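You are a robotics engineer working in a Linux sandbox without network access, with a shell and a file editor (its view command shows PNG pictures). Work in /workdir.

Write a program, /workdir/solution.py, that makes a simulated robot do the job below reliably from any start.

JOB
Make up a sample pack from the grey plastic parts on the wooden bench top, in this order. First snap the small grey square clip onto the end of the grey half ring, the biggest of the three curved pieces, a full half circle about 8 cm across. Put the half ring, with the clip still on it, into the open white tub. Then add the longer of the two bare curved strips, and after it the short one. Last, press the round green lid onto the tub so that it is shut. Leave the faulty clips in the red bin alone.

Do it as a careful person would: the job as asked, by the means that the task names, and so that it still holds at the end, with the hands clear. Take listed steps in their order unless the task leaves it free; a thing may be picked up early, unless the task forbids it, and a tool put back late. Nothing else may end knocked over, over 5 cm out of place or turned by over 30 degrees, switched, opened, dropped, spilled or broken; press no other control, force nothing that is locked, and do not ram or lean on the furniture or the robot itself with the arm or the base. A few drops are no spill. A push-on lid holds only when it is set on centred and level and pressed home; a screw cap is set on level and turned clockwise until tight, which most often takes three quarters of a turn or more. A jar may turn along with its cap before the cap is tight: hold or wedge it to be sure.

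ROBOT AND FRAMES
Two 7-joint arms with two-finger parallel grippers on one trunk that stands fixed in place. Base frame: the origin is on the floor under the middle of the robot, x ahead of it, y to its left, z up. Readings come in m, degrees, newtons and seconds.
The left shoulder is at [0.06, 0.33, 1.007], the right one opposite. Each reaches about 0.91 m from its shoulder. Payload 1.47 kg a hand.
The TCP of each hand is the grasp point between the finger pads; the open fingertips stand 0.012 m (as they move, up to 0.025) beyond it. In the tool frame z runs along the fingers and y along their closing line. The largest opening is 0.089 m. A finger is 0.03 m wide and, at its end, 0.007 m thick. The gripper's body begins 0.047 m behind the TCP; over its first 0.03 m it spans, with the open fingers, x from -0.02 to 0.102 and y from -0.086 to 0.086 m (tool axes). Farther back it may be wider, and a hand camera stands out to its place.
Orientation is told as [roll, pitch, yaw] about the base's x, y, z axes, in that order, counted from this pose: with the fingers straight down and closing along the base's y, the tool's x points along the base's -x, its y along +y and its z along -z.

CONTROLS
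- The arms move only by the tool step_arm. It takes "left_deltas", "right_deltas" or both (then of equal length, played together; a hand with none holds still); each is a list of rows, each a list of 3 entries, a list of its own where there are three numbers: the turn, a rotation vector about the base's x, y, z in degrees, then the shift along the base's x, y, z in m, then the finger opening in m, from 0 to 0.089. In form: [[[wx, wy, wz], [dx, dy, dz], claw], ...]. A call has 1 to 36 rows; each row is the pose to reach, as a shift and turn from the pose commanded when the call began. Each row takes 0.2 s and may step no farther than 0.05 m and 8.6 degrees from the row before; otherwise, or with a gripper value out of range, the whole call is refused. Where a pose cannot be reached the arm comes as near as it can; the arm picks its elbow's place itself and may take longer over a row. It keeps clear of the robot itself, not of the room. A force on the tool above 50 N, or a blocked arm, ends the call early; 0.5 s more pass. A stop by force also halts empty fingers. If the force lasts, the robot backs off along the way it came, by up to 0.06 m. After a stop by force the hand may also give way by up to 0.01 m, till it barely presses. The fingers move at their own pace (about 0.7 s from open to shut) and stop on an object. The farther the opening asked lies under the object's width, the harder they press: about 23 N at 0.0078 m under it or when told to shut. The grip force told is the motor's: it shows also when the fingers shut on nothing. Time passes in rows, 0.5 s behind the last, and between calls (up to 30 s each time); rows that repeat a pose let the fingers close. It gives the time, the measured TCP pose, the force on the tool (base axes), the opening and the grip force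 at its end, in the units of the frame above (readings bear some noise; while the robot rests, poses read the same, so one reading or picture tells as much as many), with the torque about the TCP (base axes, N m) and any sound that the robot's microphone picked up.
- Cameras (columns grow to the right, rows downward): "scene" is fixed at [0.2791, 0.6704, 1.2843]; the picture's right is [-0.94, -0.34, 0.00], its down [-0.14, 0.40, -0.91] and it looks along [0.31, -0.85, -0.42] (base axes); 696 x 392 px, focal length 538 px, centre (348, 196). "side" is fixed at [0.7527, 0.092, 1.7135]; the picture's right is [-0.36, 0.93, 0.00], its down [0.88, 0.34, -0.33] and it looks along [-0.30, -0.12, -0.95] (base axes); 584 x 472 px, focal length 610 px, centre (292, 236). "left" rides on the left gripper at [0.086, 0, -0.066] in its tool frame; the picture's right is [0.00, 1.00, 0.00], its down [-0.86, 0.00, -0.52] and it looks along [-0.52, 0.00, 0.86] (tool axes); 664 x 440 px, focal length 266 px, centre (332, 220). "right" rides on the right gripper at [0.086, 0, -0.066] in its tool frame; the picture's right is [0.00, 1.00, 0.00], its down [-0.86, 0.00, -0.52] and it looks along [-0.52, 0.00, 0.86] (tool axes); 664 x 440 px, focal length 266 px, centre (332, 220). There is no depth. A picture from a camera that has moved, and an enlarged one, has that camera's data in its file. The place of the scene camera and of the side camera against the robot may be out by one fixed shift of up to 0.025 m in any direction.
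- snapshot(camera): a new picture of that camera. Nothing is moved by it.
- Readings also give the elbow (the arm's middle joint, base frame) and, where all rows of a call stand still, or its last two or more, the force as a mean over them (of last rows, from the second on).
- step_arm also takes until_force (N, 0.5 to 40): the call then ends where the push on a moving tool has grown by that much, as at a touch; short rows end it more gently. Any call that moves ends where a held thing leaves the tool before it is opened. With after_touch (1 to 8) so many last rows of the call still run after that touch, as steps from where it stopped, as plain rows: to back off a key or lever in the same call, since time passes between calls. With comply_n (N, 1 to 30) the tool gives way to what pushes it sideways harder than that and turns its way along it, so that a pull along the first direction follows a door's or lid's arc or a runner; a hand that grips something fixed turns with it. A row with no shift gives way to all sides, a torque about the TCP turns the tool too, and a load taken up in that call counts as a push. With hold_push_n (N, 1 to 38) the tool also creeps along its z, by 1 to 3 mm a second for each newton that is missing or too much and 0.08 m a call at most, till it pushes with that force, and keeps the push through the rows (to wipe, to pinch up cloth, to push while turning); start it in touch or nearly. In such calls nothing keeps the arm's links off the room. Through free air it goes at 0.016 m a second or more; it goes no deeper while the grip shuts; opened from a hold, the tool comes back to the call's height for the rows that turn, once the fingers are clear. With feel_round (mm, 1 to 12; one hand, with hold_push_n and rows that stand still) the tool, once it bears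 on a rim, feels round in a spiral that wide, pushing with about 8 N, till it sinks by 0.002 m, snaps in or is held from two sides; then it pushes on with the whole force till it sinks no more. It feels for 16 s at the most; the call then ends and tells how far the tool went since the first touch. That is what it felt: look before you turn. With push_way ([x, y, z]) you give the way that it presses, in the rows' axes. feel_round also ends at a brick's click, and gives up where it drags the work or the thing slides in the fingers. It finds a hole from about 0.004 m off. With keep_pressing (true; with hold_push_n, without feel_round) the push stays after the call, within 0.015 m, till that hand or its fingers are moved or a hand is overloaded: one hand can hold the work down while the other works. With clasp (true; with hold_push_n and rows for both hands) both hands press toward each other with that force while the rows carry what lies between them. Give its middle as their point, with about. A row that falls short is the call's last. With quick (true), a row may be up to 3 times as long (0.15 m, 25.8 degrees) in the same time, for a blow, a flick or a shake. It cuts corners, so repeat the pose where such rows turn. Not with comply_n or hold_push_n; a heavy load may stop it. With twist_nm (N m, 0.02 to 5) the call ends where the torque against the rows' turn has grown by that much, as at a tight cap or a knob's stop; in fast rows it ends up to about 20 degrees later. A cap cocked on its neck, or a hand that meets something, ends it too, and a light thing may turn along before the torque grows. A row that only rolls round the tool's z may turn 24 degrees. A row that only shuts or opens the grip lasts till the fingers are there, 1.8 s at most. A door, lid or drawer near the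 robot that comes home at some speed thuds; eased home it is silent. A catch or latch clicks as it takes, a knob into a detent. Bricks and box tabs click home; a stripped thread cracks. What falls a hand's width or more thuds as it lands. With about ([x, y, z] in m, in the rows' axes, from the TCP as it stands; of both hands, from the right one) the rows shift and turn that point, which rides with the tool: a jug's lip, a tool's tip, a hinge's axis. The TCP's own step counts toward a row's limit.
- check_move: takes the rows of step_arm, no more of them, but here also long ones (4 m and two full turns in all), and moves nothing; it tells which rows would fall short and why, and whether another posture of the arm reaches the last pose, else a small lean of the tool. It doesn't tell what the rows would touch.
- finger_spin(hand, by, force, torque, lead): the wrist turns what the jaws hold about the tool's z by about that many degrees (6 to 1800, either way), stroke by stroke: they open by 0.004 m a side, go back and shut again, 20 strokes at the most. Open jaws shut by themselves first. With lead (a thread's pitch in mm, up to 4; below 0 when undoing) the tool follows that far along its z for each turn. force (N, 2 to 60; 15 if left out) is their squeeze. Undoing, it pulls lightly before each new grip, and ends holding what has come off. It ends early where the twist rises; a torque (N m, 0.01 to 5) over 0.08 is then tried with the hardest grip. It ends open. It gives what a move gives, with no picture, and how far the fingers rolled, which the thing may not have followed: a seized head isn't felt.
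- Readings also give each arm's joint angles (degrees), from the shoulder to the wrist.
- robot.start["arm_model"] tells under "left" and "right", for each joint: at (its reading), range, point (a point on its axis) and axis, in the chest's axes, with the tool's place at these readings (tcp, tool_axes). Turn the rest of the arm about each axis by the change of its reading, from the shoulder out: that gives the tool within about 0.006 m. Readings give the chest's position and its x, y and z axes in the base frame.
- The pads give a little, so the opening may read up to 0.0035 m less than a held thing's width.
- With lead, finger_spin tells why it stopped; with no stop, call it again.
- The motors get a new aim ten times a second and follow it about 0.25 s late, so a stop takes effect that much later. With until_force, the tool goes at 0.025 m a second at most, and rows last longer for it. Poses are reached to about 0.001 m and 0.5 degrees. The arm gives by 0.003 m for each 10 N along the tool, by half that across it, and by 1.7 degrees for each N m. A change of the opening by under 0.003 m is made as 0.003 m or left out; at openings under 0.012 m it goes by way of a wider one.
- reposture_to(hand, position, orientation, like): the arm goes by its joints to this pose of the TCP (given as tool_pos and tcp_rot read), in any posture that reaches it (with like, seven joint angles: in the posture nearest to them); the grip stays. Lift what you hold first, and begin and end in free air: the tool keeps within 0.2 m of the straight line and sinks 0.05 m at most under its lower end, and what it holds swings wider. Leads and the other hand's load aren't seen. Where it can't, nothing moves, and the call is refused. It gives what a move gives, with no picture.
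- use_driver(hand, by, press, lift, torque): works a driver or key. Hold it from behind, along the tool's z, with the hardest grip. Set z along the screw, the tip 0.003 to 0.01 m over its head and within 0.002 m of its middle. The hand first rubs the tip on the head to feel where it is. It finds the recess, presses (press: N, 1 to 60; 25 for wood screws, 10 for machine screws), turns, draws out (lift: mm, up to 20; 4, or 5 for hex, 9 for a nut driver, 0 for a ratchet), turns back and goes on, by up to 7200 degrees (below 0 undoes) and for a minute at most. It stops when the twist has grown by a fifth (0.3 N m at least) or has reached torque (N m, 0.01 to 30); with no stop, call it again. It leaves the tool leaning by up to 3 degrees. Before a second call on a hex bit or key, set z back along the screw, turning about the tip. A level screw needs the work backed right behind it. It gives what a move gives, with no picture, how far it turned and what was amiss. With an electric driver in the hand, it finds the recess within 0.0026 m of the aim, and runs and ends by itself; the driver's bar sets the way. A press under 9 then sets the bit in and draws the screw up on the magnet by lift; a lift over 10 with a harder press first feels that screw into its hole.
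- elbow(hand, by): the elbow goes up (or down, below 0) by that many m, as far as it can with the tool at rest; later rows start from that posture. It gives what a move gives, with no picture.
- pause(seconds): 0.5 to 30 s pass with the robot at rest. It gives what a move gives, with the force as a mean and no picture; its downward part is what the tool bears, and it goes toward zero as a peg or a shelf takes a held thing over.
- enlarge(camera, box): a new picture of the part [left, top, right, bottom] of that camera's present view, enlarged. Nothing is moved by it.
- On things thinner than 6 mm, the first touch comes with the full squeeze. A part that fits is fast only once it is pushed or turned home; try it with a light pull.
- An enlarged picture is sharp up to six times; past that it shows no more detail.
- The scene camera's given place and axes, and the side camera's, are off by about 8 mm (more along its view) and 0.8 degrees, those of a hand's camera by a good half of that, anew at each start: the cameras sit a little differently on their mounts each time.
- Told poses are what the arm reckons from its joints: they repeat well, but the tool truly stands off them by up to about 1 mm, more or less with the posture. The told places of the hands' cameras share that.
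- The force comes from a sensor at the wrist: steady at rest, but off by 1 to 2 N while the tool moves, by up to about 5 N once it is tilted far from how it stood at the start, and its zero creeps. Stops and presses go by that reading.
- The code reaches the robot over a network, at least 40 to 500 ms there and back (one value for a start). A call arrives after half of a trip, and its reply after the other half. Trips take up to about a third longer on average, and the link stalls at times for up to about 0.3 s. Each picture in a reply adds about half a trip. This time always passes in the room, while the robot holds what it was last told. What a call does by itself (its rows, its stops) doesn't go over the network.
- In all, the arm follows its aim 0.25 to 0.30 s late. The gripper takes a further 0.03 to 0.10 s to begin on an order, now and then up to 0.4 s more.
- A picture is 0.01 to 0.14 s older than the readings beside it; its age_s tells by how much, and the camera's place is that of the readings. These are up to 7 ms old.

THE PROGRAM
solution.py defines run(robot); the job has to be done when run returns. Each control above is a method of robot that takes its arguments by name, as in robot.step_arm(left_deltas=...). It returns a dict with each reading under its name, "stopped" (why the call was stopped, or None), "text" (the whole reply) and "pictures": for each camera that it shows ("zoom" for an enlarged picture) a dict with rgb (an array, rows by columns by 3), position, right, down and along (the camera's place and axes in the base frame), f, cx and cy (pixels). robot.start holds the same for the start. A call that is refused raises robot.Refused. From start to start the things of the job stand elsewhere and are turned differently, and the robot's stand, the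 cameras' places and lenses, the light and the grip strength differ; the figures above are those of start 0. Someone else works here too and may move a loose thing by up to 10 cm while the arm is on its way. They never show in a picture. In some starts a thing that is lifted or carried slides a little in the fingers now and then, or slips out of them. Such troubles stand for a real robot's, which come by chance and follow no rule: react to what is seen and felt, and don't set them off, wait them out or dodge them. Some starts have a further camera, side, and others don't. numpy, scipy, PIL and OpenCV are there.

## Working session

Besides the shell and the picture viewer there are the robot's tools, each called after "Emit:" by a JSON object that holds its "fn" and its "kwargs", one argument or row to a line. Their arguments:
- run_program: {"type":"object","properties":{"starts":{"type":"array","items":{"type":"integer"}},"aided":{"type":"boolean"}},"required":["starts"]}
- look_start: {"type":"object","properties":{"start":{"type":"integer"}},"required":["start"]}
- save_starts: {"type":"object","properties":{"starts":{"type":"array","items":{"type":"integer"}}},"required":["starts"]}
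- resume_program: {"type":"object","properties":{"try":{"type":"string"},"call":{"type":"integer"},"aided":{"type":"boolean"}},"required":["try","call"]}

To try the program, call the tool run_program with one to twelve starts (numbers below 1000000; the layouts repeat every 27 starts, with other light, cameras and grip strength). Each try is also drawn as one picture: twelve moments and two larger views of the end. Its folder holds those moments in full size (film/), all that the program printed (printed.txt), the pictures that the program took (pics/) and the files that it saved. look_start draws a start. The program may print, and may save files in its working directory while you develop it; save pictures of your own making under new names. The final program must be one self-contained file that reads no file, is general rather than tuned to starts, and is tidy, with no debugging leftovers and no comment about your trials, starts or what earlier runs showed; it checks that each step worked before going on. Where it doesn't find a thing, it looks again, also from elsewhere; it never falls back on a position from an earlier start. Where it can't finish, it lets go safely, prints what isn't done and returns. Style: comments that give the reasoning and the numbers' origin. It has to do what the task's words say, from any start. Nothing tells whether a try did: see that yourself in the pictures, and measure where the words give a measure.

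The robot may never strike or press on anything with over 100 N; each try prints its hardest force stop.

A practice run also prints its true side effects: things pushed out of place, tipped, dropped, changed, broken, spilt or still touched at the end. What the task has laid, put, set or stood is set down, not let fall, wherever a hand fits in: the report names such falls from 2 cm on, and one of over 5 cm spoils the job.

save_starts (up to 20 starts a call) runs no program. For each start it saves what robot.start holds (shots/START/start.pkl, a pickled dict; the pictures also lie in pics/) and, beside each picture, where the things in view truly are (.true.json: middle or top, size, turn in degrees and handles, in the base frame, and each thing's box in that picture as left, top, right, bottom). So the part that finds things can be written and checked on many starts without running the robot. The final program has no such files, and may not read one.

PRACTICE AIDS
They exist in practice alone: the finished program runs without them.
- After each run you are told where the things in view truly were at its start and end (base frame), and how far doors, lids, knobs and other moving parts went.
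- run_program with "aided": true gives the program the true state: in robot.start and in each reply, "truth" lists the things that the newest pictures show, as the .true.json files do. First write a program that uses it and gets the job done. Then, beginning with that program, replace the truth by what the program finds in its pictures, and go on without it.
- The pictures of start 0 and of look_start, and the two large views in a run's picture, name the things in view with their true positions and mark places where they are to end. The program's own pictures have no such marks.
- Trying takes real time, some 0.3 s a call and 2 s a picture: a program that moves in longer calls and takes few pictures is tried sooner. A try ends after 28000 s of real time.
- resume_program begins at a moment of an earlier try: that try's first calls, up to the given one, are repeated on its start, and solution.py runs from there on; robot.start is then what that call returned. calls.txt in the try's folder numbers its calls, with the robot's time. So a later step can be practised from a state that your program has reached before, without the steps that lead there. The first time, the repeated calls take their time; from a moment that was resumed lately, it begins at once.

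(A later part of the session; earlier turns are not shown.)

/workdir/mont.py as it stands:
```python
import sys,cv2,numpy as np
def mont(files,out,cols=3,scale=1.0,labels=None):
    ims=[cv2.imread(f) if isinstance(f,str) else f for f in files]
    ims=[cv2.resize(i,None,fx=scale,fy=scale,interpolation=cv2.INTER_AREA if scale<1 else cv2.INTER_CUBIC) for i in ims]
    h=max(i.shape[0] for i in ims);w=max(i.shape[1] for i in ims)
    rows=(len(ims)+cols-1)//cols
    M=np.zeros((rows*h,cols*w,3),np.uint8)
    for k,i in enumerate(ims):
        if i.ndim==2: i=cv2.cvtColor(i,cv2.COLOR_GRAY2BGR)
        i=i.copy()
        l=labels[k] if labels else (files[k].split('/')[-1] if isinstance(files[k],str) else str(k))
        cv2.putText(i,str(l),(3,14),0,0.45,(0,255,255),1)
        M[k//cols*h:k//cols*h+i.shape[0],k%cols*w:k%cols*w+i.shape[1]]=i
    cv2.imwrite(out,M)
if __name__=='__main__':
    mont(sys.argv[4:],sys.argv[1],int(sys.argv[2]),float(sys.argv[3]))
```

```bash
cd /workdir && cat src/20_bench.py src/30_parts.py
```

```text
# ---------------------------------------------------------------- the bench and the cameras

def hand_boxes(opening):
    """The gripper as boxes (low corner, high corner) in its tool frame, measured in pictures."""
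    gap, out = opening / 2.0, TIP - 0.012 * (opening / WIDE) ** 3  # open fingers stand further back
    boxes = [((-0.026, -0.053, -0.155), (0.026, 0.053, -0.048)),   # body
             ((0.070, -0.016, -0.102), (0.110, 0.016, -0.064))]    # camera
    for x, y0, y1, z0, z1 in ((0.016, 0.0, 0.0065, 0.0, 0.041),    # pad
                              (0.009, 0.0, 0.013, 0.009, 0.044),   # its carrier
                              (0.014, 0.0, 0.020, 0.044, 0.050),   # links, widening upward
                              (0.014, 0.0, 0.028, 0.050, 0.057),
                              (0.007, 0.0, 0.040, 0.057, 0.060),
                              (0.007, 0.0, 0.052, 0.060, 0.075)):
        y1 = min(gap + y1, 0.086)
        boxes += [((-x, gap + y0, out - z1), (x, y1, out - z0)),
                  ((-x, -y1, out - z1), (x, -gap - y0, out - z0))]
    return boxes


def corners(box):
    return np.array([[box[i][0], box[j][1], box[k][2]] for i in (0, 1) for j in (0, 1) for k in (0, 1)])


def fill_hull(mask, pixels):
    hull = cv2.convexHull(np.clip(pixels, -5000, 5000).astype(np.float32))
    cv2.fillConvexPoly(mask, np.round(hull * 16).astype(np.int32), 1, shift=4)


def past_fingers(view, margin=0.004):
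    """1 where the view is not covered by the hand's own fingers."""
    mask = np.zeros(view.rgb.shape[:2], np.uint8)
    for low, high in hand_boxes(view.opening)[2:]:
        fill_hull(mask, view.project(view.tool(corners((np.add(low, -margin), np.add(high, margin))))))
    return 1.0 - mask.astype(np.float32)


def shades(view):
    """Brightness, red against blue, and green against both, as logarithms.

    A shadow or the exposure moves only the first, and a colour cast only adds a constant.
    """
    if not hasattr(view, "shades"):
        r, g, b = cv2.split(np.log(cv2.GaussianBlur(view.rgb.astype(np.float32), (0, 0), 0.6) + 6.0))
        view.shades = cv2.merge([(r + g + b) / 3.0, r - b, g - (r + b) / 2.0])
    return view.shades


class Grid:
    """A raster on a level plane: rows run along x, columns along y."""

    def __init__(self, low, high, cell):
        self.low, self.cell = np.array(low[:2], float), cell
        self.shape = tuple(np.round((np.array(high[:2]) - self.low) / cell).astype(int))

    def points(self, z):
        i, j = np.indices(self.shape)
        return np.dstack([self.low[0] + i * self.cell, self.low[1] + j * self.cell,
                          np.full(self.shape, z)])

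    def point(self, index, z):
        return np.append(self.low + np.asarray(index) * self.cell, z)

    def pixels(self, points):
        """Column and row, as OpenCV wants them."""
        return ((np.asarray(points)[..., :2] - self.low) / self.cell)[..., ::-1]


AHEAD = ((0.35, -0.60), (1.05, 0.60))  # what the two arms can reach in front of the robot


def wood_colour(views):
    """The commonest warm colour in these views: the bench top's, under this light and camera."""
    colours = np.concatenate([shades(v)[::3, ::3].reshape(-1, 3) for v in views])
    colours = colours[(colours[:, 0] > np.percentile(colours[:, 0], 40)), 1:]
    counts, warm, green = np.histogram2d(*colours.T, bins=(55, 30), range=((0.1, 1.2), (-0.3, 0.3)))
    counts = cv2.GaussianBlur(counts, (0, 0), 1.5) * np.clip(warm[:-1, None] / 0.4, 0.0, 1.0) ** 3
    i, j = np.unravel_index(counts.argmax(), counts.shape)
    return np.array([warm[i], green[j]]) + 0.01


def woodness(view, wood):
    """1 where the view shows bare wood, lit or shaded."""
    off = cv2.GaussianBlur(shades(view), (0, 0), 0.8)[..., 1:] - wood
    return ((np.abs(off[..., 0]) < 0.13) & (np.abs(off[..., 1]) < 0.08)) * past_fingers(view)


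def grain(view, wood, points, blur):
    """The wood's grain as seen on a plane, evened out in brightness, and where it is seen."""
    bare = view.sample(woodness(view, wood), points) > 0.99
    light = view.sample(shades(view), points)[..., 0]
    weight = bare.astype(np.float32)

    def smooth(sigma):
        return cv2.GaussianBlur(light * weight, (0, 0), sigma) / (
            cv2.GaussianBlur(weight, (0, 0), sigma) + 1e-4)

    # Clipping keeps the edges of the arms' moving shadows from outweighing the grain.
    return np.clip(smooth(blur) - smooth(4.0 * blur), -0.03, 0.03) * weight, bare


def rough_height(views, wood):
    """The height at which the two hands' pictures agree on where there is wood."""
    grid = Grid(*AHEAD, 0.005)
    layers = [(woodness(v, wood[v.hand]), past_fingers(v)) for v in views]
    heights, scores = np.arange(0.60, 1.0, 0.003), []
    for z in heights:
        points = grid.points(z)
        (a, seen_a), (b, seen_b) = [[v.sample(m, points) for m in pair] for v, pair in zip(views, layers)]
        both = (seen_a > 0.99) & (seen_b > 0.99)
        a, b = [m - cv2.GaussianBlur(m, (0, 0), 4.0) for m in (a, b)]
        scores.append(np.sum(a * b * both) / (np.sqrt(np.sum(a * a * both) * np.sum(b * b * both)) + 1e-6))
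    return float(heights[np.argmax(scores)])


def grain_matches(views, wood, z, search):
    """Patches of grain found in two views each: (first view, second view, pixels, pixels)."""
    grid, half = Grid(*AHEAD, 0.001), 20
    points = grid.points(z)
    flat = [grain(v, wood[v.hand], points, 1.0) for v in views]
    matches = []
    for a in range(len(views)):
        for b in range(a):
            share = cv2.blur((flat[a][1] & flat[b][1]).astype(np.float32), (2 * half + 1,) * 2)
            here, there, reach = [], [], half + search
            for i in range(reach, grid.shape[0] - reach, 30):
                for j in range(reach, grid.shape[1] - reach, 30):
                    if share[i, j] < 0.9:
                        continue
                    score = cv2.matchTemplate(flat[b][0][i - reach:i + reach + 1, j - reach:j + reach + 1],
                                              flat[a][0][i - half:i + half + 1, j - half:j + half + 1],
                                              cv2.TM_CCOEFF_NORMED)
                    m, n = np.unravel_index(score.argmax(), score.shape)
                    if score[m, n] < 0.55 or not (0 < m < 2 * search and 0 < n < 2 * search):
                        continue
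                    here.append(points[i, j])
                    there.append(grid.point((i + m - search + crest(score[m - 1:m + 2, n]),
                                             j + n - search + crest(score[m, n - 1:n + 2])), z))
            if here:
                matches.append((a, b, views[a].project(np.array(here)), views[b].project(np.array(there))))
    return matches


def crest(three):
    """Where a parabola through three values peaks, counted from the middle one."""
    return 0.5 * (three[0] - three[2]) / np.minimum(three[0] - 2.0 * three[1] + three[2], -1e-9)


def calibrate(views, wood, z):
    """Finds both cameras' true mounts and the bench's height: all views must show the same grain."""
    told, x = {v.hand: v.mount for v in views}, np.zeros(13)
    for search in (16, 4):
        matches = grain_matches(views, wood, z + x[12] / 1000.0, search)

        def misfit(x):
            for v in views:
                v.remount(told[v.hand].nudged(x[:6] if v.hand == "left" else x[6:12]))
            top = z + x[12] / 1000.0
            # Two arms' poses agree less well than two poses of one arm, so such pairs count less.
            gaps = [(views[a].on_plane(p, top) - views[b].on_plane(q, top))[:, :2].ravel()
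                    * (2500.0 if views[a].hand == views[b].hand else 1500.0) for a, b, p, q in matches]
            return np.concatenate(gaps + [x[:12] / np.tile([5.0, 5.0, 5.0, 0.5, 0.5, 0.5], 2)])

        x = least_squares(misfit, x, loss="soft_l1").x
        x = least_squares(misfit, x, loss="cauchy").x
        r = misfit(x)[:-12]; log('calib', sum(len(m[2]) for m in matches), np.median(np.abs(r)) / 2.5, np.round(x, 2), z + x[12] / 1000)  #DEV
    misfit(x)
    return {v.hand: v.mount for v in views}, z + x[12] / 1000.0


# ---------------------------------------------------------------- the grey parts, seen closely

class Strip:
    """A curved strip with a straight tail, standing on edge; sizes measured in enlarged pictures.

    Its frame lies at the tail's root, half way up: x runs out along the tail, y toward the middle
    of the curve. A strip that lies on its other edge has its z pointing down.
    """
    TAIL, HIGH = 0.0125, 0.0074
    SECTION = np.array([(-0.70, 3.25), (-0.35, 3.70), (0.45, 3.70), (0.70, 3.30)]) / 1000.0  # (y, z)

    def __init__(self, name, radius, arc):
        self.name, self.radius, self.arc = name, radius, arc
        self.length = radius * np.radians(arc)
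        self.centre = np.array([0.0, radius, 0.0])

    def stations(self, s):
        """Points at these lengths along the curve (below 0: on the tail), with tangents and normals."""
        s = np.atleast_1d(np.asarray(s, float))
        a = np.maximum(s, 0.0) / self.radius
        along = np.column_stack([np.cos(a), -np.sin(a), 0.0 * a])
        inward = np.column_stack([np.sin(a), np.cos(a), 0.0 * a])
        return self.centre - self.radius * inward - np.minimum(s, 0.0)[:, None] * EX, along, inward

    def spine(self, step=0.002):
        return self.stations(np.arange(-self.TAIL, self.length, step))[0]

    def edges(self, eye, until=None):
        """Points on its outline as seen from eye, and the outline's direction at each."""
        s = np.arange(0.0005 - self.TAIL, self.length if until is None else until, 0.001)
        points, along, inward = self.stations(s)
        y, z = np.concatenate([self.SECTION, self.SECTION * (1, -1)]).T
        rim = points[:, None] + inward[:, None] * y[:, None] + EZ * z[:, None]
        across = np.einsum("skc,sc->sk", rim, np.cross(along, points - eye))
        sides = [rim[np.arange(len(s)), pick] for pick in (across.argmax(1), across.argmin(1))]
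        # The tip's far edge closes the outline; the inner face is hollowed by 0.3 mm.
        far = 0.0004 if (eye[1] < 0.0) == (eye[0] > self.TAIL) else -0.0007
        tip = [(self.TAIL, far, z) for z in np.linspace(-0.0022, 0.0022, 8)]
        if eye[0] > self.TAIL:
            tip_end = [(self.TAIL, y, -np.sign(eye[2]) * self.HIGH / 2.0) for y in (-2e-4, 0.0, 2e-4, 4e-4)]
        else:
            tip_end = np.zeros((0, 3))
        return (np.concatenate(sides + [tip, tip_end]),
                np.concatenate([along, along, np.tile(EZ, (8, 1)), np.tile(EY, (len(tip_end), 1))]))


RING = Strip("half ring", 0.0335, 180.0)
LONG = Strip("long strip", 0.0339, 97.0)
SHORT = Strip("short strip", 0.022, 66.0)


class Clip:
    """The square clip. Its frame lies in the middle of its mouth: x points out, z to the slots."""
    name, LONG, WIDE, HIGH = "clip", 0.0141, 0.0145, 0.0044
    # Edges of its left half that show from above and in front, in mm, measured in enlarged pictures.
    LINES = [((0.0, 6.09, -2.19), (0.0, 7.1, -2.19), 3),          # foot of the side rail
             ((0.0, 7.26, -1.93), (0.0, 7.26, 1.01), 3),
             ((-0.38, 4.82, -1.73), (-0.38, 5.73, -1.73), 2),      # wall beside the mouth
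             ((-0.68, 3.94, -1.42), (-0.68, 3.94, 0.81), 3),
             ((-0.76, 0.51, 1.09), (-0.76, 3.45, 1.09), 4),        # lip of the slotted plate
             ((-1.45, 4.92, 1.73), (-1.45, 5.48, 1.73), 2),         # outer slot
             ((-2.23, 4.62, 1.73), (-11.67, 4.62, 1.73), 8),
             ((-2.64, 1.29, 1.73), (-11.37, 1.29, 1.73), 6),         # inner slot
             ((-2.64, 2.15, 1.73), (-11.37, 2.15, 1.73), 6),
             ((-2.07, 1.57, 1.73), (-2.07, 1.88, 1.73), 2),
             ((-11.98, 1.57, 1.73), (-11.98, 1.88, 1.73), 2),
             ((-13.33, 0.51, 1.73), (-13.33, 3.45, 1.73), 4),        # closed end
             ((-14.11, 6.14, 2.19), (-14.11, 6.6, 2.19), 2)]

    def edges(self, eye, until=None):
        points = np.concatenate([np.linspace(a, b, n) for a, b, n in self.LINES]) / 1000.0
        along = np.concatenate([np.tile(unit(np.subtract(b, a)), (n, 1)) for a, b, n in self.LINES])
        return np.concatenate([points, points * (1, -1, 1)]), np.concatenate([along, along])


class Round:
    """A thing like a blunt cone; its frame lies in the middle of its foot."""

    def __init__(self, name, foot, top, high):
        self.name, self.foot, self.top, self.HIGH = name, foot, top, high

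    def edges(self, eye, until=None):
        """The outline: the top's edge where the side faces away from eye, else the foot's."""
        out = circle(1.0, 72)
        facing = out @ eye - self.foot > eye[2] * (self.top - self.foot) / self.HIGH
        points = np.where(facing[:, None], out * self.foot, out * self.top + EZ * self.HIGH)
        return points, np.cross(EZ, out)


CLIP = Clip()
TUB = Round("tub", 0.043, 0.050, 0.075)
LID = Round("lid", 0.055, 0.055, 0.009)


def slopes(view, blur):
    """How brightness and warmth change across and down the picture; a step of 1 gives about 1."""
    s = cv2.GaussianBlur(shades(view)[..., :2], (0, 0), blur) * np.float32([1.0, 1.5])
    gain = 1.25 * np.hypot(blur, 1.0)
    return np.dstack([cv2.Sobel(s, -1, 1, 0, ksize=1), cv2.Sobel(s, -1, 0, 1, ksize=1)]) * np.float32(gain)


def contrast(slope, pixels, normals):
    g = sample(slope, pixels)
    return np.linalg.norm(g[..., :2] * normals[..., :1] + g[..., 2:] * normals[..., 1:], axis=-1)


def project_edges(view, points, along):
    """Edge points in the picture, and the unit normal to the edge at each."""
    pixels = view.project(points)
    d = view.project(points + 1e-4 * along) - pixels
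    return pixels, np.stack([-d[..., 1], d[..., 0]], -1) / (np.linalg.norm(d, axis=-1, keepdims=True) + 1e-9)


def seen_edges(view, part, pose, until):
    return part.edges(pose.inv()(view.camera.p), until)


def best_of(views, part, poses, until=None, blur=2.0):
    """Of many poses, the one whose edges lie best on edges in the pictures."""
    p, R = np.array([q.p for q in poses]), np.array([q.R for q in poses])
    score = np.zeros(len(poses))
    for view in views:
        points, along = seen_edges(view, part, poses[len(poses) // 2], until)
        slope = slopes(view, blur)
        for k in range(0, len(poses), 5000):
            turned = R[k:k + 5000].transpose(0, 2, 1)
            edges = project_edges(view, points @ turned + p[k:k + 5000, None], along @ turned)
            score[k:k + 5000] += np.tanh(contrast(slope, *edges) / 0.25).mean(1)
    return poses[score.argmax()]


def fit(views, part, pose, leeway, until=None, reaches=(7.0, 4.0, 2.5)):
    """Draws a pose onto the nearest edges; leeway (mm, degrees) says how freely each axis may move.

    Gives the pose and the share of its edge points that lie on an edge in the pictures.
    """
    maps = [slopes(v, 0.7) for v in views]
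    x = np.zeros(6)
    for reach in reaches:
        steps, found = np.arange(-reach, reach + 0.1, 0.5), []
        for view, slope in zip(views, maps):
            now = pose.nudged(x)
            points, along = seen_edges(view, part, now, until)
            pixels, normals = project_edges(view, now(points), along @ now.R.T)
            profile = contrast(slope, pixels[:, None] + steps[:, None] * normals[:, None], normals[:, None])
            peak = (profile[:, 1:-1] >= profile[:, :-2]) & (profile[:, 1:-1] > profile[:, 2:])
            k = 1 + (peak * np.sqrt(profile[:, 1:-1]) / (1.0 + (steps[1:-1] / reach) ** 2)).argmax(1)
            three = np.take_along_axis(profile, k[:, None] + [-1, 0, 1], 1).T
            offset = steps[k] + 0.5 * np.clip(crest(three), -1.0, 1.0)
            found.append((view, points, pixels + offset[:, None] * normals, normals,
                          np.clip(three[1] / 0.15 - 0.3, 0.0, 1.0) * peak.any(1)))

        def gaps(x):
            now = pose.nudged(x)
            return np.concatenate([np.sum((v.project(now(q)) - at) * n, 1) for v, q, at, n, _ in found])

        def misfit(x):
            # Stray edges lose their pull beyond a few pixels; the leeway never does.
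            return np.append(weights * np.arctan(gaps(x) * 2.5 / reach) * reach / 2.5, x / leeway)

        weights = np.concatenate([f[-1] for f in found])
        x = least_squares(misfit, x).x
    return pose.nudged(x), float(np.mean((weights > 0.3) & (np.abs(gaps(x)) < 1.5)))
```

```bash
cd /workdir && cat src/40_find.py src/90_dev.py off.py t4.py show.py
```

```text
# ---------------------------------------------------------------- finding things in wide views

def grown(mask, cells):
    return cv2.distanceTransform(np.uint8(~mask), cv2.DIST_L2, 5) <= cells


def grey_map(views, wood, grid, z):
    """How grey small things on bare wood look at height z, over all views that see past big things.

    Things amid something big, like the clips in the red bin, do not show in it.
    """
    points = grid.points(z)
    total, count = np.zeros(grid.shape, np.float32), np.zeros(grid.shape, np.float32)
    for view in views:
        bare = view.sample(woodness(view, wood[view.hand]), points) > 0.5
        big = grown(~grown(bare, 0.012 / grid.cell), 0.016 / grid.cell)
        warm = view.sample(shades(view), points)[..., 1]
        around = cv2.blur(warm * bare, (41, 41)) / (cv2.blur(np.float32(bare), (41, 41)) + 1e-3)
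        # A near view shows a 1.4 mm edge much better than a far one.
        weight = ~big * np.float32(np.linalg.norm(points - view.camera.p, axis=-1) ** -4)
        total += weight * np.clip((around - warm) / 0.3, 0.0, 1.0)
        count += weight
    return total / (count + 20.0)


def stencil(part):
    """Points that must look grey and points that must not, about the part's own middle."""
    if part is CLIP:
        return np.concatenate([circle(0.005, 8), np.zeros((1, 3))]), circle(0.014, 12), -EX * CLIP.LONG / 2.0
    points, along, inward = part.stations(np.linspace(0.001 - part.TAIL, part.length - 0.001, 24))
    ends = part.stations([-part.TAIL - 0.006, part.length + 0.006])[0]
    off = np.concatenate([points[::3] + 0.007 * inward[::3], points[::3] - 0.007 * inward[::3], ends, ends])
    return points - points[12], off - points[12], points[12]


def find_part(part, grey, grid, z):
    """The best place for a part in a grey map, and how well it fits there (about 1 at best)."""
    on, off, middle = stencil(part)
    grey = np.minimum(cv2.GaussianBlur(grey, (0, 0), 0.8) / (0.8 if part is CLIP else 0.45), 1.0)
    spots = np.argwhere(grey > 0.5)
    spots = spots[::len(spots) // 3000 + 1]
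    if not len(spots):
        return None, 0.0
    turns = [np.eye(3)] if part is CLIP else [turn(EZ, yaw) @ turn(EX, roll)
                                              for yaw in range(0, 360, 3) for roll in (0, 180)]
    scores = []
    for R in turns:
        a, b = [sample(grey, (spots[:, None] + (q @ R.T)[:, :2] / grid.cell)[..., ::-1]) for q in (on, off)]
        scores.append(a.mean(1) - b.mean(1))
    k, i = np.unravel_index(np.argmax(scores), np.shape(scores))
    return Pose(grid.point(spots[i], z + part.HIGH / 2.0), turns[k]) * Pose(-middle), float(scores[k][i])


def whiteness(view, wood):
    s = shades(view)
    return np.float32((np.abs(s[..., 1] - wood[0] + 0.36) < 0.2) & (np.abs(s[..., 2] - wood[1]) < 0.12))


def greenness(view, wood):
    return np.float32(shades(view)[..., 2] - wood[1] > 0.2)


def find_round(thing, views, wood, z):
    """The tub or the lid: at the height of its top, a disc that has its colour in every view."""
    grid, colour = Grid(*AHEAD, 0.002), whiteness if thing is TUB else greenness
    points = grid.points(z + thing.HIGH)
    seen = np.array([v.sample(past_fingers(v), points) for v in views])
    agree = np.sum(seen * [v.sample(colour(v, wood[v.hand]), points) for v in views], 0) / (seen.sum(0) + 0.1)
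    r = np.hypot(*np.mgrid[-36:37, -36:37]) * grid.cell - thing.top
    inner, outer = r < -0.002, (r > 0.003) & (r < 0.014)
    score = cv2.filter2D(agree ** 3, -1, inner / inner.sum() - outer / outer.sum())
    best = np.unravel_index(score.argmax(), score.shape)
    debug_map(thing.name, agree ** 3)  #DEV
    return Pose(grid.point(best, z)), float(score[best])


import pickle  #DEV
DBG = dict(n=0, v=0, views=[])


def log(*a):
    print('[%d]' % DBG['n'], *[np.round(x, 4) if isinstance(x, (np.ndarray, float)) else x for x in a])


def debug_call(rig, control, arguments, reply):
    DBG['n'] += 1
    if control in ('snapshot', 'enlarge', 'pause') and not reply['text'].count('heard'):
        return
    hs = [h for h in HANDS if h + '_deltas' in arguments or arguments.get('hand') == h] or HANDS
    extra = [l for l in reply['text'].split('\n') if not l.startswith(('left_', 'right_', 'chest', 't:', 'stopped')) and 'joints allow' not in l]
    n = rig.now
    opts = {k: (np.round(v, 3).tolist() if not isinstance(v, str) else v) for k, v in arguments.items() if not k.endswith('deltas') and k not in ('like', 'hand', 'position', 'orientation')}
    print('   #%d t%.0f %s' % (DBG['n'], n['t'], control[:5]), opts or '', ' | '.join('%s %s %s F%s op%.4f/%.0f q%s' % (h[0], n[h + '_tool_pos'], n[h + '_tcp_rot'], n[h + '_wrist_force'], n[h + '_opening'], n[h + '_grasp_force'], [int(q) for q in n[h + '_joint angles']]) for h in hs), ('STOP ' + reply['stopped'][:110]) if reply.get('stopped') else '', extra or '')


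def debug_view(view):
    view.n = DBG['n']
    d = dict(view.__dict__)
    for k, v in list(d.items()):
        if isinstance(v, Pose):
            d[k] = ('pose', v.p, v.R)
    d['rgb'] = cv2.imencode('.png', view.rgb)[1]
    pickle.dump(d, open('view_%03d.pkl' % DBG['n'], 'wb'))


def debug_resume(robot, start):
    st = pickle.load(open('/workdir/shots/%d/start.pkl' % start, 'rb'))
    class Rb:
        start = st
        def __getattr__(s, k): return getattr(robot, k)
    rig = Rig(Rb()); rig.still = False; rig.rest()
    return rig


def debug_map(name, image):
    DBG[name] = image
import glob,pickle,sys,time
src=''.join(open(f).read() for f in sorted(glob.glob('/workdir/src/*.py')))
exec(compile(src,'all','exec'))
open('/tmp/all.py','w').write(src)
from mont import mont
def lv(f):
    d=pickle.load(open(f,'rb')); v=View.__new__(View)
    for k,x in d.items():
        if isinstance(x,tuple) and x and x[0]=='pose': x=Pose(x[1],x[2])
        setattr(v,k,x)
    v.rgb=cv2.imdecode(v.rgb,1); return v
def lvs(d): return [lv(f) for f in sorted(glob.glob(d+'/view_*.pkl'))]
np.set_printoptions(suppress=True,linewidth=200)
def g8(a,lo,hi): return np.clip((a-lo)/(hi-lo)*255,0,255).astype(np.uint8)
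def gm(v,g=0.6): return np.ascontiguousarray((255*(v.rgb[:,:,::-1]/255.)**g).astype(np.uint8))
def draw(v,items,k=1,im=None):
    im=cv2.resize(gm(v),None,fx=k,fy=k,interpolation=cv2.INTER_CUBIC) if im is None else im
    for part,pose,until in items:
        for p in v.project(pose(seen_edges(v,part,pose,until)[0])):
            if abs(p).max()<5000: cv2.circle(im,tuple(np.int32(((p+0.5)*k-0.5)*16)),int(12*k),(0,0,255),-1,cv2.LINE_AA,4)
    return im
def ps(P): return '%s %s'%((P.p*1e3).round(2),rotvec(P.R).round(2))
from off import *
ims=[]
for d in sys.argv[1:]:
    V=[v for v in lvs(d) if v.f<500][:10]
    wood={h:wood_colour([v for v in V if v.hand==h]) for h in HANDS}
    m,z=calibrate(V[-8:],wood,0.82)
    for v in V: v.remount(m[v.hand])
    t=time.time(); grid=Grid(*AHEAD,0.001); G=grey_map(V,wood,grid,z+0.006); print(time.time()-t)
    ims.append(g8(G[50:550,100:1100],0,1))
    for part in (RING,LONG,SHORT,CLIP):
        P,s=find_part(part,G,grid,z); print(part.name,ps(P),round(s,2),round(time.time()-t,1))
        pts=part.spine(0.001) if part is not CLIP else circle(0.005,8)-EX*0.007
        for p in grid.pixels(P(pts)): cv2.circle(G,tuple(np.int32(p)),4 if part is not CLIP else 7,0,-1)
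        print('   next',round(find_part(part,G,grid,z)[1],2))
    for th in (TUB,LID):
        P,s=find_round(th,V,wood,z); Q,q=fit(V,th,P,np.array([3,3,.3,.01,.01,.01]),reaches=(4,2.5)); print(th.name,ps(P),round(s,2),ps(Q),q,round(time.time()-t,1))
    ims.append(cv2.resize(np.dstack([g8(DBG['tub'],0,1),g8(DBG['lid'],0,1),g8(DBG['tub'],0,1)])[25:275,50:550],None,fx=2,fy=2))
mont(ims,'v/a.png',2,0.8)
from off import *
d=sorted(glob.glob('runs/%s*'%sys.argv[1]))[0]
V=lvs(d); a=sys.argv[2:]
if a and ':' in a[0]: V=V[slice(*[int(x) if x else None for x in a[0].split(':')])]
elif a: V=[v for v in V if str(v.n) in a[0].split(',')]
cols=int(a[1]) if len(a)>1 else 4
mont([gm(v,0.7) for v in V],'v/a.png',cols,min(1,2.4/cols),[v.n for v in V])
```

```bash
cd /workdir && cat e2.py e3.py
```

```text
def run(robot):
    rig = Rig(robot)
    z=0.82; V=[]
    for (x,y,dz,yaw,pitch) in [(0.60,0.2,0.17,15,0),(0.60,0.15,0.15,90,0),(0.55,0.2,0.16,165,-25),(0.56,0.2,0.15,50,-25)]:
        rig.move({h: Pose([x, y*SIDE[h], z+dz], downward(yaw*SIDE[h],pitch)) for h in HANDS})
        for h in HANDS: V.append(rig.look(h))
    log(list(rig.call('enlarge',camera='left',box=[0,0,100,100]).keys()), list(rig.call('snapshot',camera='left').keys()))
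    wood={h:wood_colour([v for v in V if v.hand==h]) for h in HANDS}
    rig.mount,z=calibrate(V,wood,z)
    pickle.dump({h:(m.p,m.R) for h,m in rig.mount.items()},open('mount.pkl','wb'))
    ring=Pose([0.630,0.1325,z+0.0035],turn(EZ,-87))
    clip=Pose([0.63,-0.047+0.007,z+0.00215],turn(EZ,90))  # origin mouth, x out of the mouth
    a=np.radians(38); R=0.0335; r=0.0314
    g=ring([-r*np.sin(a),R-r*np.cos(a),0]); g[2]=z+TIP
    GL=Pose(g,downward(-87-38+180))
    g=clip([-0.018,0,0]); g[2]=z+TIP
    GR=Pose(g,downward(-90))
    rig.claw={'left':0.02,'right':0.026}
    rig.swing('left',GL.shifted([0,0.03,0.08])); rig.swing('right',GR.shifted([0,-0.08,0.08]))
    held={}
    for h,G,part in (('left',GL,ring),('right',GR,clip)):
        rig.go(h,Pose(G.p+[0,0,0.04],turn(EZ,50*SIDE[h])@G.R))
        rig.zoom(h,part.p,4 if h=='left' else 6)
        rig.go(h,G.shifted([0,0,0.04]))
        rig.zoom(h,part.p,4 if h=='left' else 6)
        rig.go(h,G.shifted([0,0,0.008]))
        rig.zoom(h,part.p,6)
        rig.go(h,G.shifted([0,0,-0.004]),step=0.002,until_force=3)
        rig.grip(h,0); rig.rest()
        held[h]=rig.pose(h).inv()*part
        log(h,held[h].p,rotvec(held[h].R))
        rig.zoom(h,part.p,6)
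        rig.shift(h,[0,0.06*SIDE[h],0.07])
        rig.zoom(h,(rig.pose(h)*held[h]).p,6)
    J=Pose([0.56,0.03,0.90],turn(EZ,0)@turn(EX,-45))
    L=J*Pose([-0.0125,0,0])*held['left'].inv()
    C=Pose([0.02,0,0],np.column_stack([-EX,-EZ,-EY]))
    Rr=J*C*held['right'].inv()
    rig.swing('left',L.shifted([0,0.06,0.03])); rig.swing('right',Rr.shifted([0.02,-0.06,0.03]))
    rig.move({'left':L,'right':Rr})
    rig.zoom('left',J.p,4); rig.zoom('right',J([0.008,0,0]),4)
    rig.shift('right',J.R@[-0.012,0,0],step=0.01)
    for h in HANDS: rig.zoom(h,J([0.004*(h=='right'),0,0]))
def ps(P): return '%s %s'%((P.p*1e3).round(2),rotvec(P.R).round(2))
def setup(robot,start=1):
    rig=debug_resume(robot,start); rig.claw={'left':0,'right':0}
    rig.mount={h:Pose(*m) for h,m in pickle.load(open('/workdir/runs/012_start%d/mount.pkl'%start,'rb')).items()}
    F=Pose([0,0,0],turn(EX,180))
    v=rig.zoom('right',rig.pose('right')([0.012,0,0.023]))
    ray=unit(np.array([0.018,0,0.023])-v.mount.p); ac=np.cross(ray,EY)
    C=[v.tool*Pose(np.array([0.018,y,0.0232])+a*ac+b*ray,turn(EY,p)@F.R) for y in (-6e-4,-3e-4,0,3e-4,6e-4) for a in np.arange(-0.003,0.003,0.0002) for b in np.arange(-0.004,0.0041,0.002) for p in (-4,0,4)]
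    P,q=fit([v],CLIP,best_of([v],CLIP,C),np.array([3,1,3,0.7,5,0.7])); clip=v.tool.inv()*P; log('clip',ps(clip*F),q)
    v=rig.zoom('left',rig.pose('left')([0.026,-0.009,0.022]))
    C=[v.tool*Pose([0,-0.0314,z],turn(EY,p)@F.R@turn(EZ,phi))*Pose(-RING.centre) for phi in np.arange(32,44,0.4) for z in np.arange(0.018,0.025,0.0003) for p in (-2,0,2)]
    ring,q=fit([v],RING,best_of([v],RING,C,0.004),np.array([1,1,1,1,3,2]),0.004); log('ring',ps(v.tool.inv()*ring*F),q)
    MATE=Pose([RING.TAIL,0,0],np.column_stack([-EX,-EZ,-EY]))
    vs=[]
    for d in (0.06,0.006):
        rig.go('right',ring*MATE*Pose([-d,0,0])*clip.inv())
        vs.append(rig.zoom('right',ring([RING.TAIL-0.004*(d>0.01),0,0])))
    g=np.arange(-0.003,0.003,0.0003)
    P=best_of(vs,RING,[ring*Pose([a,b,c]) for a in g for b in g for c in g],-0.002)
    P,q=fit(vs,RING,P,np.array([3,3,3,.5,2,.5]),-0.002); log('tail',ps(ring.inv()*P),q)
    return rig,clip,P,MATE
def run(robot):
    rig,clip,ring,MATE=setup(robot)
    M=ring*MATE
    def where():
        v=rig.zoom('right',M.p); Q=v.tool*clip
        C=[ring.shifted(Q.R@[a,b,0]) for a in np.arange(-0.002,0.003,0.0002) for b in np.arange(-0.001,0.0011,0.0002)]
        P,q=fit([v],RING,best_of([v],RING,C,-0.002),np.array([3,.02,3,.1,2,.1]),-0.002)
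        return 'tip by arm %s by eye %s q%.2f'%((Q.inv()(M.p)*1e3).round(2),(Q.inv()((P*MATE).p)*1e3).round(2),q)
    rig.go('right',M*Pose([-0.003,0,0.0003])*clip.inv()); log('before',where())
    L0=rig.pose('left')
    def rep(t):
        rig.rest(); Q=M.inv()*rig.pose('right')*clip; l=M.R.T@(rig.pose('left').p-L0.p)*1e3
        log(t,ps(Q),'rel',(Q.p*1e3-l).round(1),(M.R.T@rig.force('right')).round(1),rig.sounds); rig.zoom('right',(M*Q).p)
    rig.go('right',M*Pose([0.004,0,0.0003])*clip.inv(),step=0.001,until_force=3); rep('in')
    for dz in (-0.003,0.003):
        rig.go('right',M*Pose([0.003,0,dz])*clip.inv(),step=0.001); rep('side')
        rig.shift('right',M.R@[0.008,0,0],step=0.001,until_force=6); rep('push')
        if rig.sounds: break
    if not rig.sounds:
        rig.go('right',M*Pose([0.004,0,0])*clip.inv(),step=0.001); rep('mid')
        for f in (6,9,12,15,18,21,24):
            rig.call('step_arm',right_deltas=[[[0,0,0],[0,0,0],0]]*8,hold_push_n=f,push_way=M.R[:,0].tolist()); rep('hold %d'%f)
            if rig.sounds: break
```

```bash
cd /workdir && cat tab.py | head -40; python tab.py | head -40; ls runs; cat shots/1/pics/*scene.true.json | head -c 3000; ls shots/1 shots/1/pics
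```

```text
import json,glob,pickle
for s in range(27):
    T={}
    for f in glob.glob(f'shots/{s}/pics/*.true.json'):
        for t in json.load(open(f))['things']: T[t['name']]=t
    d=pickle.load(open(f'shots/{s}/start.pkl','rb'))
    print(s, list(d['pictures']), d['left_tool_pos'], d['right_tool_pos'], d['chest position'], round(d['pictures']['left']['f']))
    for n in ['half ring','grey clip','long curved strip','short curved strip','packing tub','tub lid']:
        t=T.get(n)
        print('    ',n, t and (t['centre'],t['size'],t['yaw'],t['tilt'])) 
    print('     others:',[(n,t['centre']) for n,t in T.items() if n not in ['half ring','grey clip','long curved strip','short curved strip','packing tub','tub lid']])
0 ['scene', 'right', 'left', 'side'] [0.3583, 0.1581, 1.1809] [0.3585, -0.1568, 1.1067] [0.0001, 0.0, 1.0071] 266
     half ring ([0.662, 0.145, 0.824], [0.007, 0.068, 0.047], -103.0, 90)
     grey clip ([0.63, -0.047, 0.822], [0.014, 0.004, 0.014], 180.0, 90)
     long curved strip ([0.647, 0.215, 0.824], [0.007, 0.039, 0.047], -168.0, 90)
     short curved strip ([0.556, 0.021, 0.824], [0.007, 0.014, 0.033], -154.0, 90)
     packing tub ([0.648, 0.041, 0.858], [0.1, 0.098, 0.075], -76.0, 0)
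     tub lid ([0.54, -0.22, 0.824], [0.11, 0.11, 0.009], 180.0, 0)
     others: [('gauge block', [0.548, -0.37, 0.83]), ('rubber stamp', [0.518, 0.34, 0.859])]
1 ['scene', 'right', 'left', 'side'] [0.381, 0.0923, 1.1445] [0.3405, -0.1931, 1.163] [0.0, -0.0, 1.0071] 266
     half ring ([0.662, 0.145, 0.824], [0.007, 0.068, 0.047], -103.0, 90)
     grey clip ([0.63, -0.047, 0.822], [0.014, 0.004, 0.014], 180.0, 90)
     long curved strip ([0.647, 0.215, 0.824], [0.007, 0.039, 0.047], -168.0, 90)
     short curved strip ([0.556, 0.021, 0.824], [0.007, 0.014, 0.033], -154.0, 90)
     packing tub ([0.842, -0.281, 0.858], [0.1, 0.098, 0.075], -58.0, 0)
     tub lid ([0.54, -0.22, 0.824], [0.11, 0.11, 0.009], 180.0, 0)
     others: [('rubber stamp', [0.518, 0.34, 0.859]), ('gauge block', [0.548, -0.37, 0.83])]
2 ['scene', 'right', 'left', 'side'] [0.3634, 0.1462, 1.1774] [0.3541, -0.1677, 1.1069] [-0.0001, -0.0, 1.0071] 266
     half ring ([0.712, 0.145, 0.824], [0.007, 0.068, 0.047], -103.0, 90)
     grey clip ([0.68, -0.047, 0.822], [0.014, 0.004, 0.014], 180.0, 90)
     long curved strip ([0.697, 0.215, 0.824], [0.007, 0.039, 0.047], -168.0, 90)
     short curved strip ([0.606, 0.021, 0.824], [0.007, 0.014, 0.033], -154.0, 90)
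     packing tub ([0.922, -0.203, 0.858], [0.1, 0.098, 0.075], -136.0, 0)
     tub lid ([0.59, -0.22, 0.824], [0.11, 0.11, 0.009], -180.0, 0)
     others: [('gauge block', [0.598, -0.37, 0.83]), ('rubber stamp', [0.568, 0.34, 0.859])]
3 ['scene', 'right', 'left', 'side'] [0.3763, 0.1086, 1.189] [0.3481, -0.1788, 1.1264] [-0.0001, 0.0, 1.007] 266
     half ring ([0.662, 0.195, 0.824], [0.007, 0.068, 0.047], -103.0, 90)
     grey clip None
     long curved strip ([0.647, 0.265, 0.824], [0.007, 0.039, 0.047], -168.0, 90)
     short curved strip ([0.556, 0.071, 0.824], [0.007, 0.014, 0.033], -154.0, 90)
     packing tub ([0.788, -0.302, 0.858], [0.1, 0.098, 0.075], -86.0, 0)
     tub lid ([0.54, -0.17, 0.824], [0.11, 0.11, 0.009], 180.0, 0)
     others: [('gauge block', [0.548, -0.32, 0.83])]
4 ['scene', 'right', 'left', 'side'] [0.3632, 0.1464, 1.2084] [0.3408, -0.193, 1.1084] [0.0002, 0.0001, 1.007] 266
     half ring ([0.662, 0.195, 0.824], [0.007, 0.068, 0.047], -103.0, 90)
     grey clip None
     long curved strip ([0.647, 0.265, 0.824], [0.007, 0.039, 0.047], -168.0, 90)
     short curved strip ([0.556, 0.071, 0.824], [0.007, 0.014, 0.033], -154.0, 90)
     packing tub ([0.822, -0.248, 0.858], [0.1, 0.098, 0.075], -24.0, 0)
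     tub lid ([0.54, -0.17, 0.824], [0.11, 0.11, 0.009], 180.0, 0)
     others: [('gauge block', [0.548, -0.32, 0.83])]
003_start1
004_start1
005_start1
006_start1
007_start1
008_start1
009_start1
009_start10
010_start1
011_start1
012_start1
012_start28
013_start1
014_start1
015_start1
{"time_s": 0.0, "things": [{"name": "half ring", "centre": [0.662, 0.145, 0.824], "size": [0.007, 0.068, 0.047], "yaw": -103.0, "tilt": 90, "foot_top_z": [0.82, 0.827], "box": [358, 210, 395, 226]}, {"name": "packing tub", "centre": [0.842, -0.281, 0.858], "size": [0.1, 0.098, 0.075], "yaw": -58.0, "tilt": 0, "foot_top_z": [0.82, 0.895], "box": [526, 303, 623, 392]}, {"name": "long curved strip", "centre": [0.647, 0.215, 0.824], "size": [0.007, 0.039, 0.047], "yaw": -168.0, "tilt": 90, "foot_top_z": [0.82, 0.827], "box": [355, 195, 375, 208]}, {"name": "short curved strip", "centre": [0.556, 0.021, 0.824], "size": [0.007, 0.014, 0.033], "yaw": -154.0, "tilt": 90, "foot_top_z": [0.82, 0.827], "box": [310, 250, 329, 259]}, {"name": "tub lid", "centre": [0.54, -0.22, 0.824], "size": [0.11, 0.11, 0.009], "yaw": 180.0, "tilt": 0, "foot_top_z": [0.82, 0.829], "box": [265, 325, 353, 391]}, {"name": "rubber stamp", "centre": [0.518, 0.34, 0.859], "size": [0.062, 0.032, 0.078], "yaw": -85.0, "tilt": 0, "foot_top_z": [0.82, 0.898], "handles": [[0.518, 0.34, 0.881]], "box": [292, 147, 309, 186]}, {"name": "gauge block", "centre": [0.548, -0.37, 0.83], "size": [0.07, 0.04, 0.02], "yaw": -90.0, "tilt": 0, "foot_top_z": [0.82, 0.84]}, {"name": "grey clip", "centre": [0.63, -0.047, 0.822], "size": [0.014, 0.004, 0.014], "yaw": 180.0, "tilt": 90, "foot_top_z": [0.82, 0.824], "box": [363, 272, 373, 280]}]}shots/1:
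pics
start.pkl

shots/1/pics:
000_left.json
000_left.png
000_left.true.json
000_right.json
000_right.png
000_right.true.json
000_scene.json
000_scene.png
000_scene.true.json
000_side.json
000_side.png
000_side.true.jsonTraceback (most recent call last):
  File "/workdir/tab.py", line 11, in <module>
    print('     others:',[(n,t['centre']) for n,t in T.items() if n not in ['half ring','grey clip','long curved strip','short curved strip','packing tub','tub lid']])
    ~~~~~^^^^^^^^^^^^^^^^^^^^^^^^^^^^^^^^^^^^^^^^^^^^^^^^^^^^^^^^^^^^^^^^^^^^^^^^^^^^^^^^^^^^^^^^^^^^^^^^^^^^^^^^^^^^^^^^^^^^^^^^^^^^^^^^^^^^^^^^^^^^^^^^^^^^^^^^^^^^^^
BrokenPipeError: [Errno 32] Broken pipe
```

View /workdir/start0/pics/000_side.png

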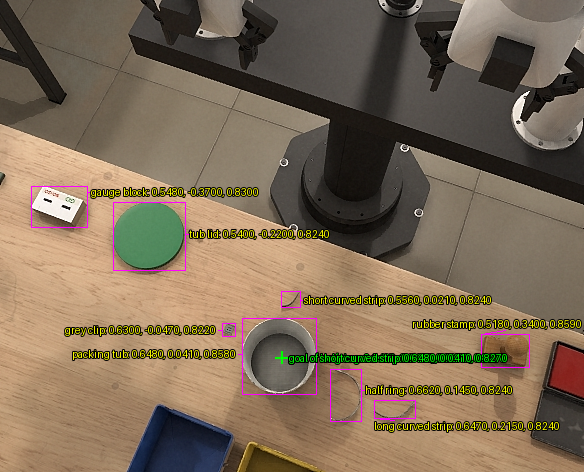

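```bash
cd /workdir && python show.py 012_start1 0:10 3
```

```text
(no output)
```

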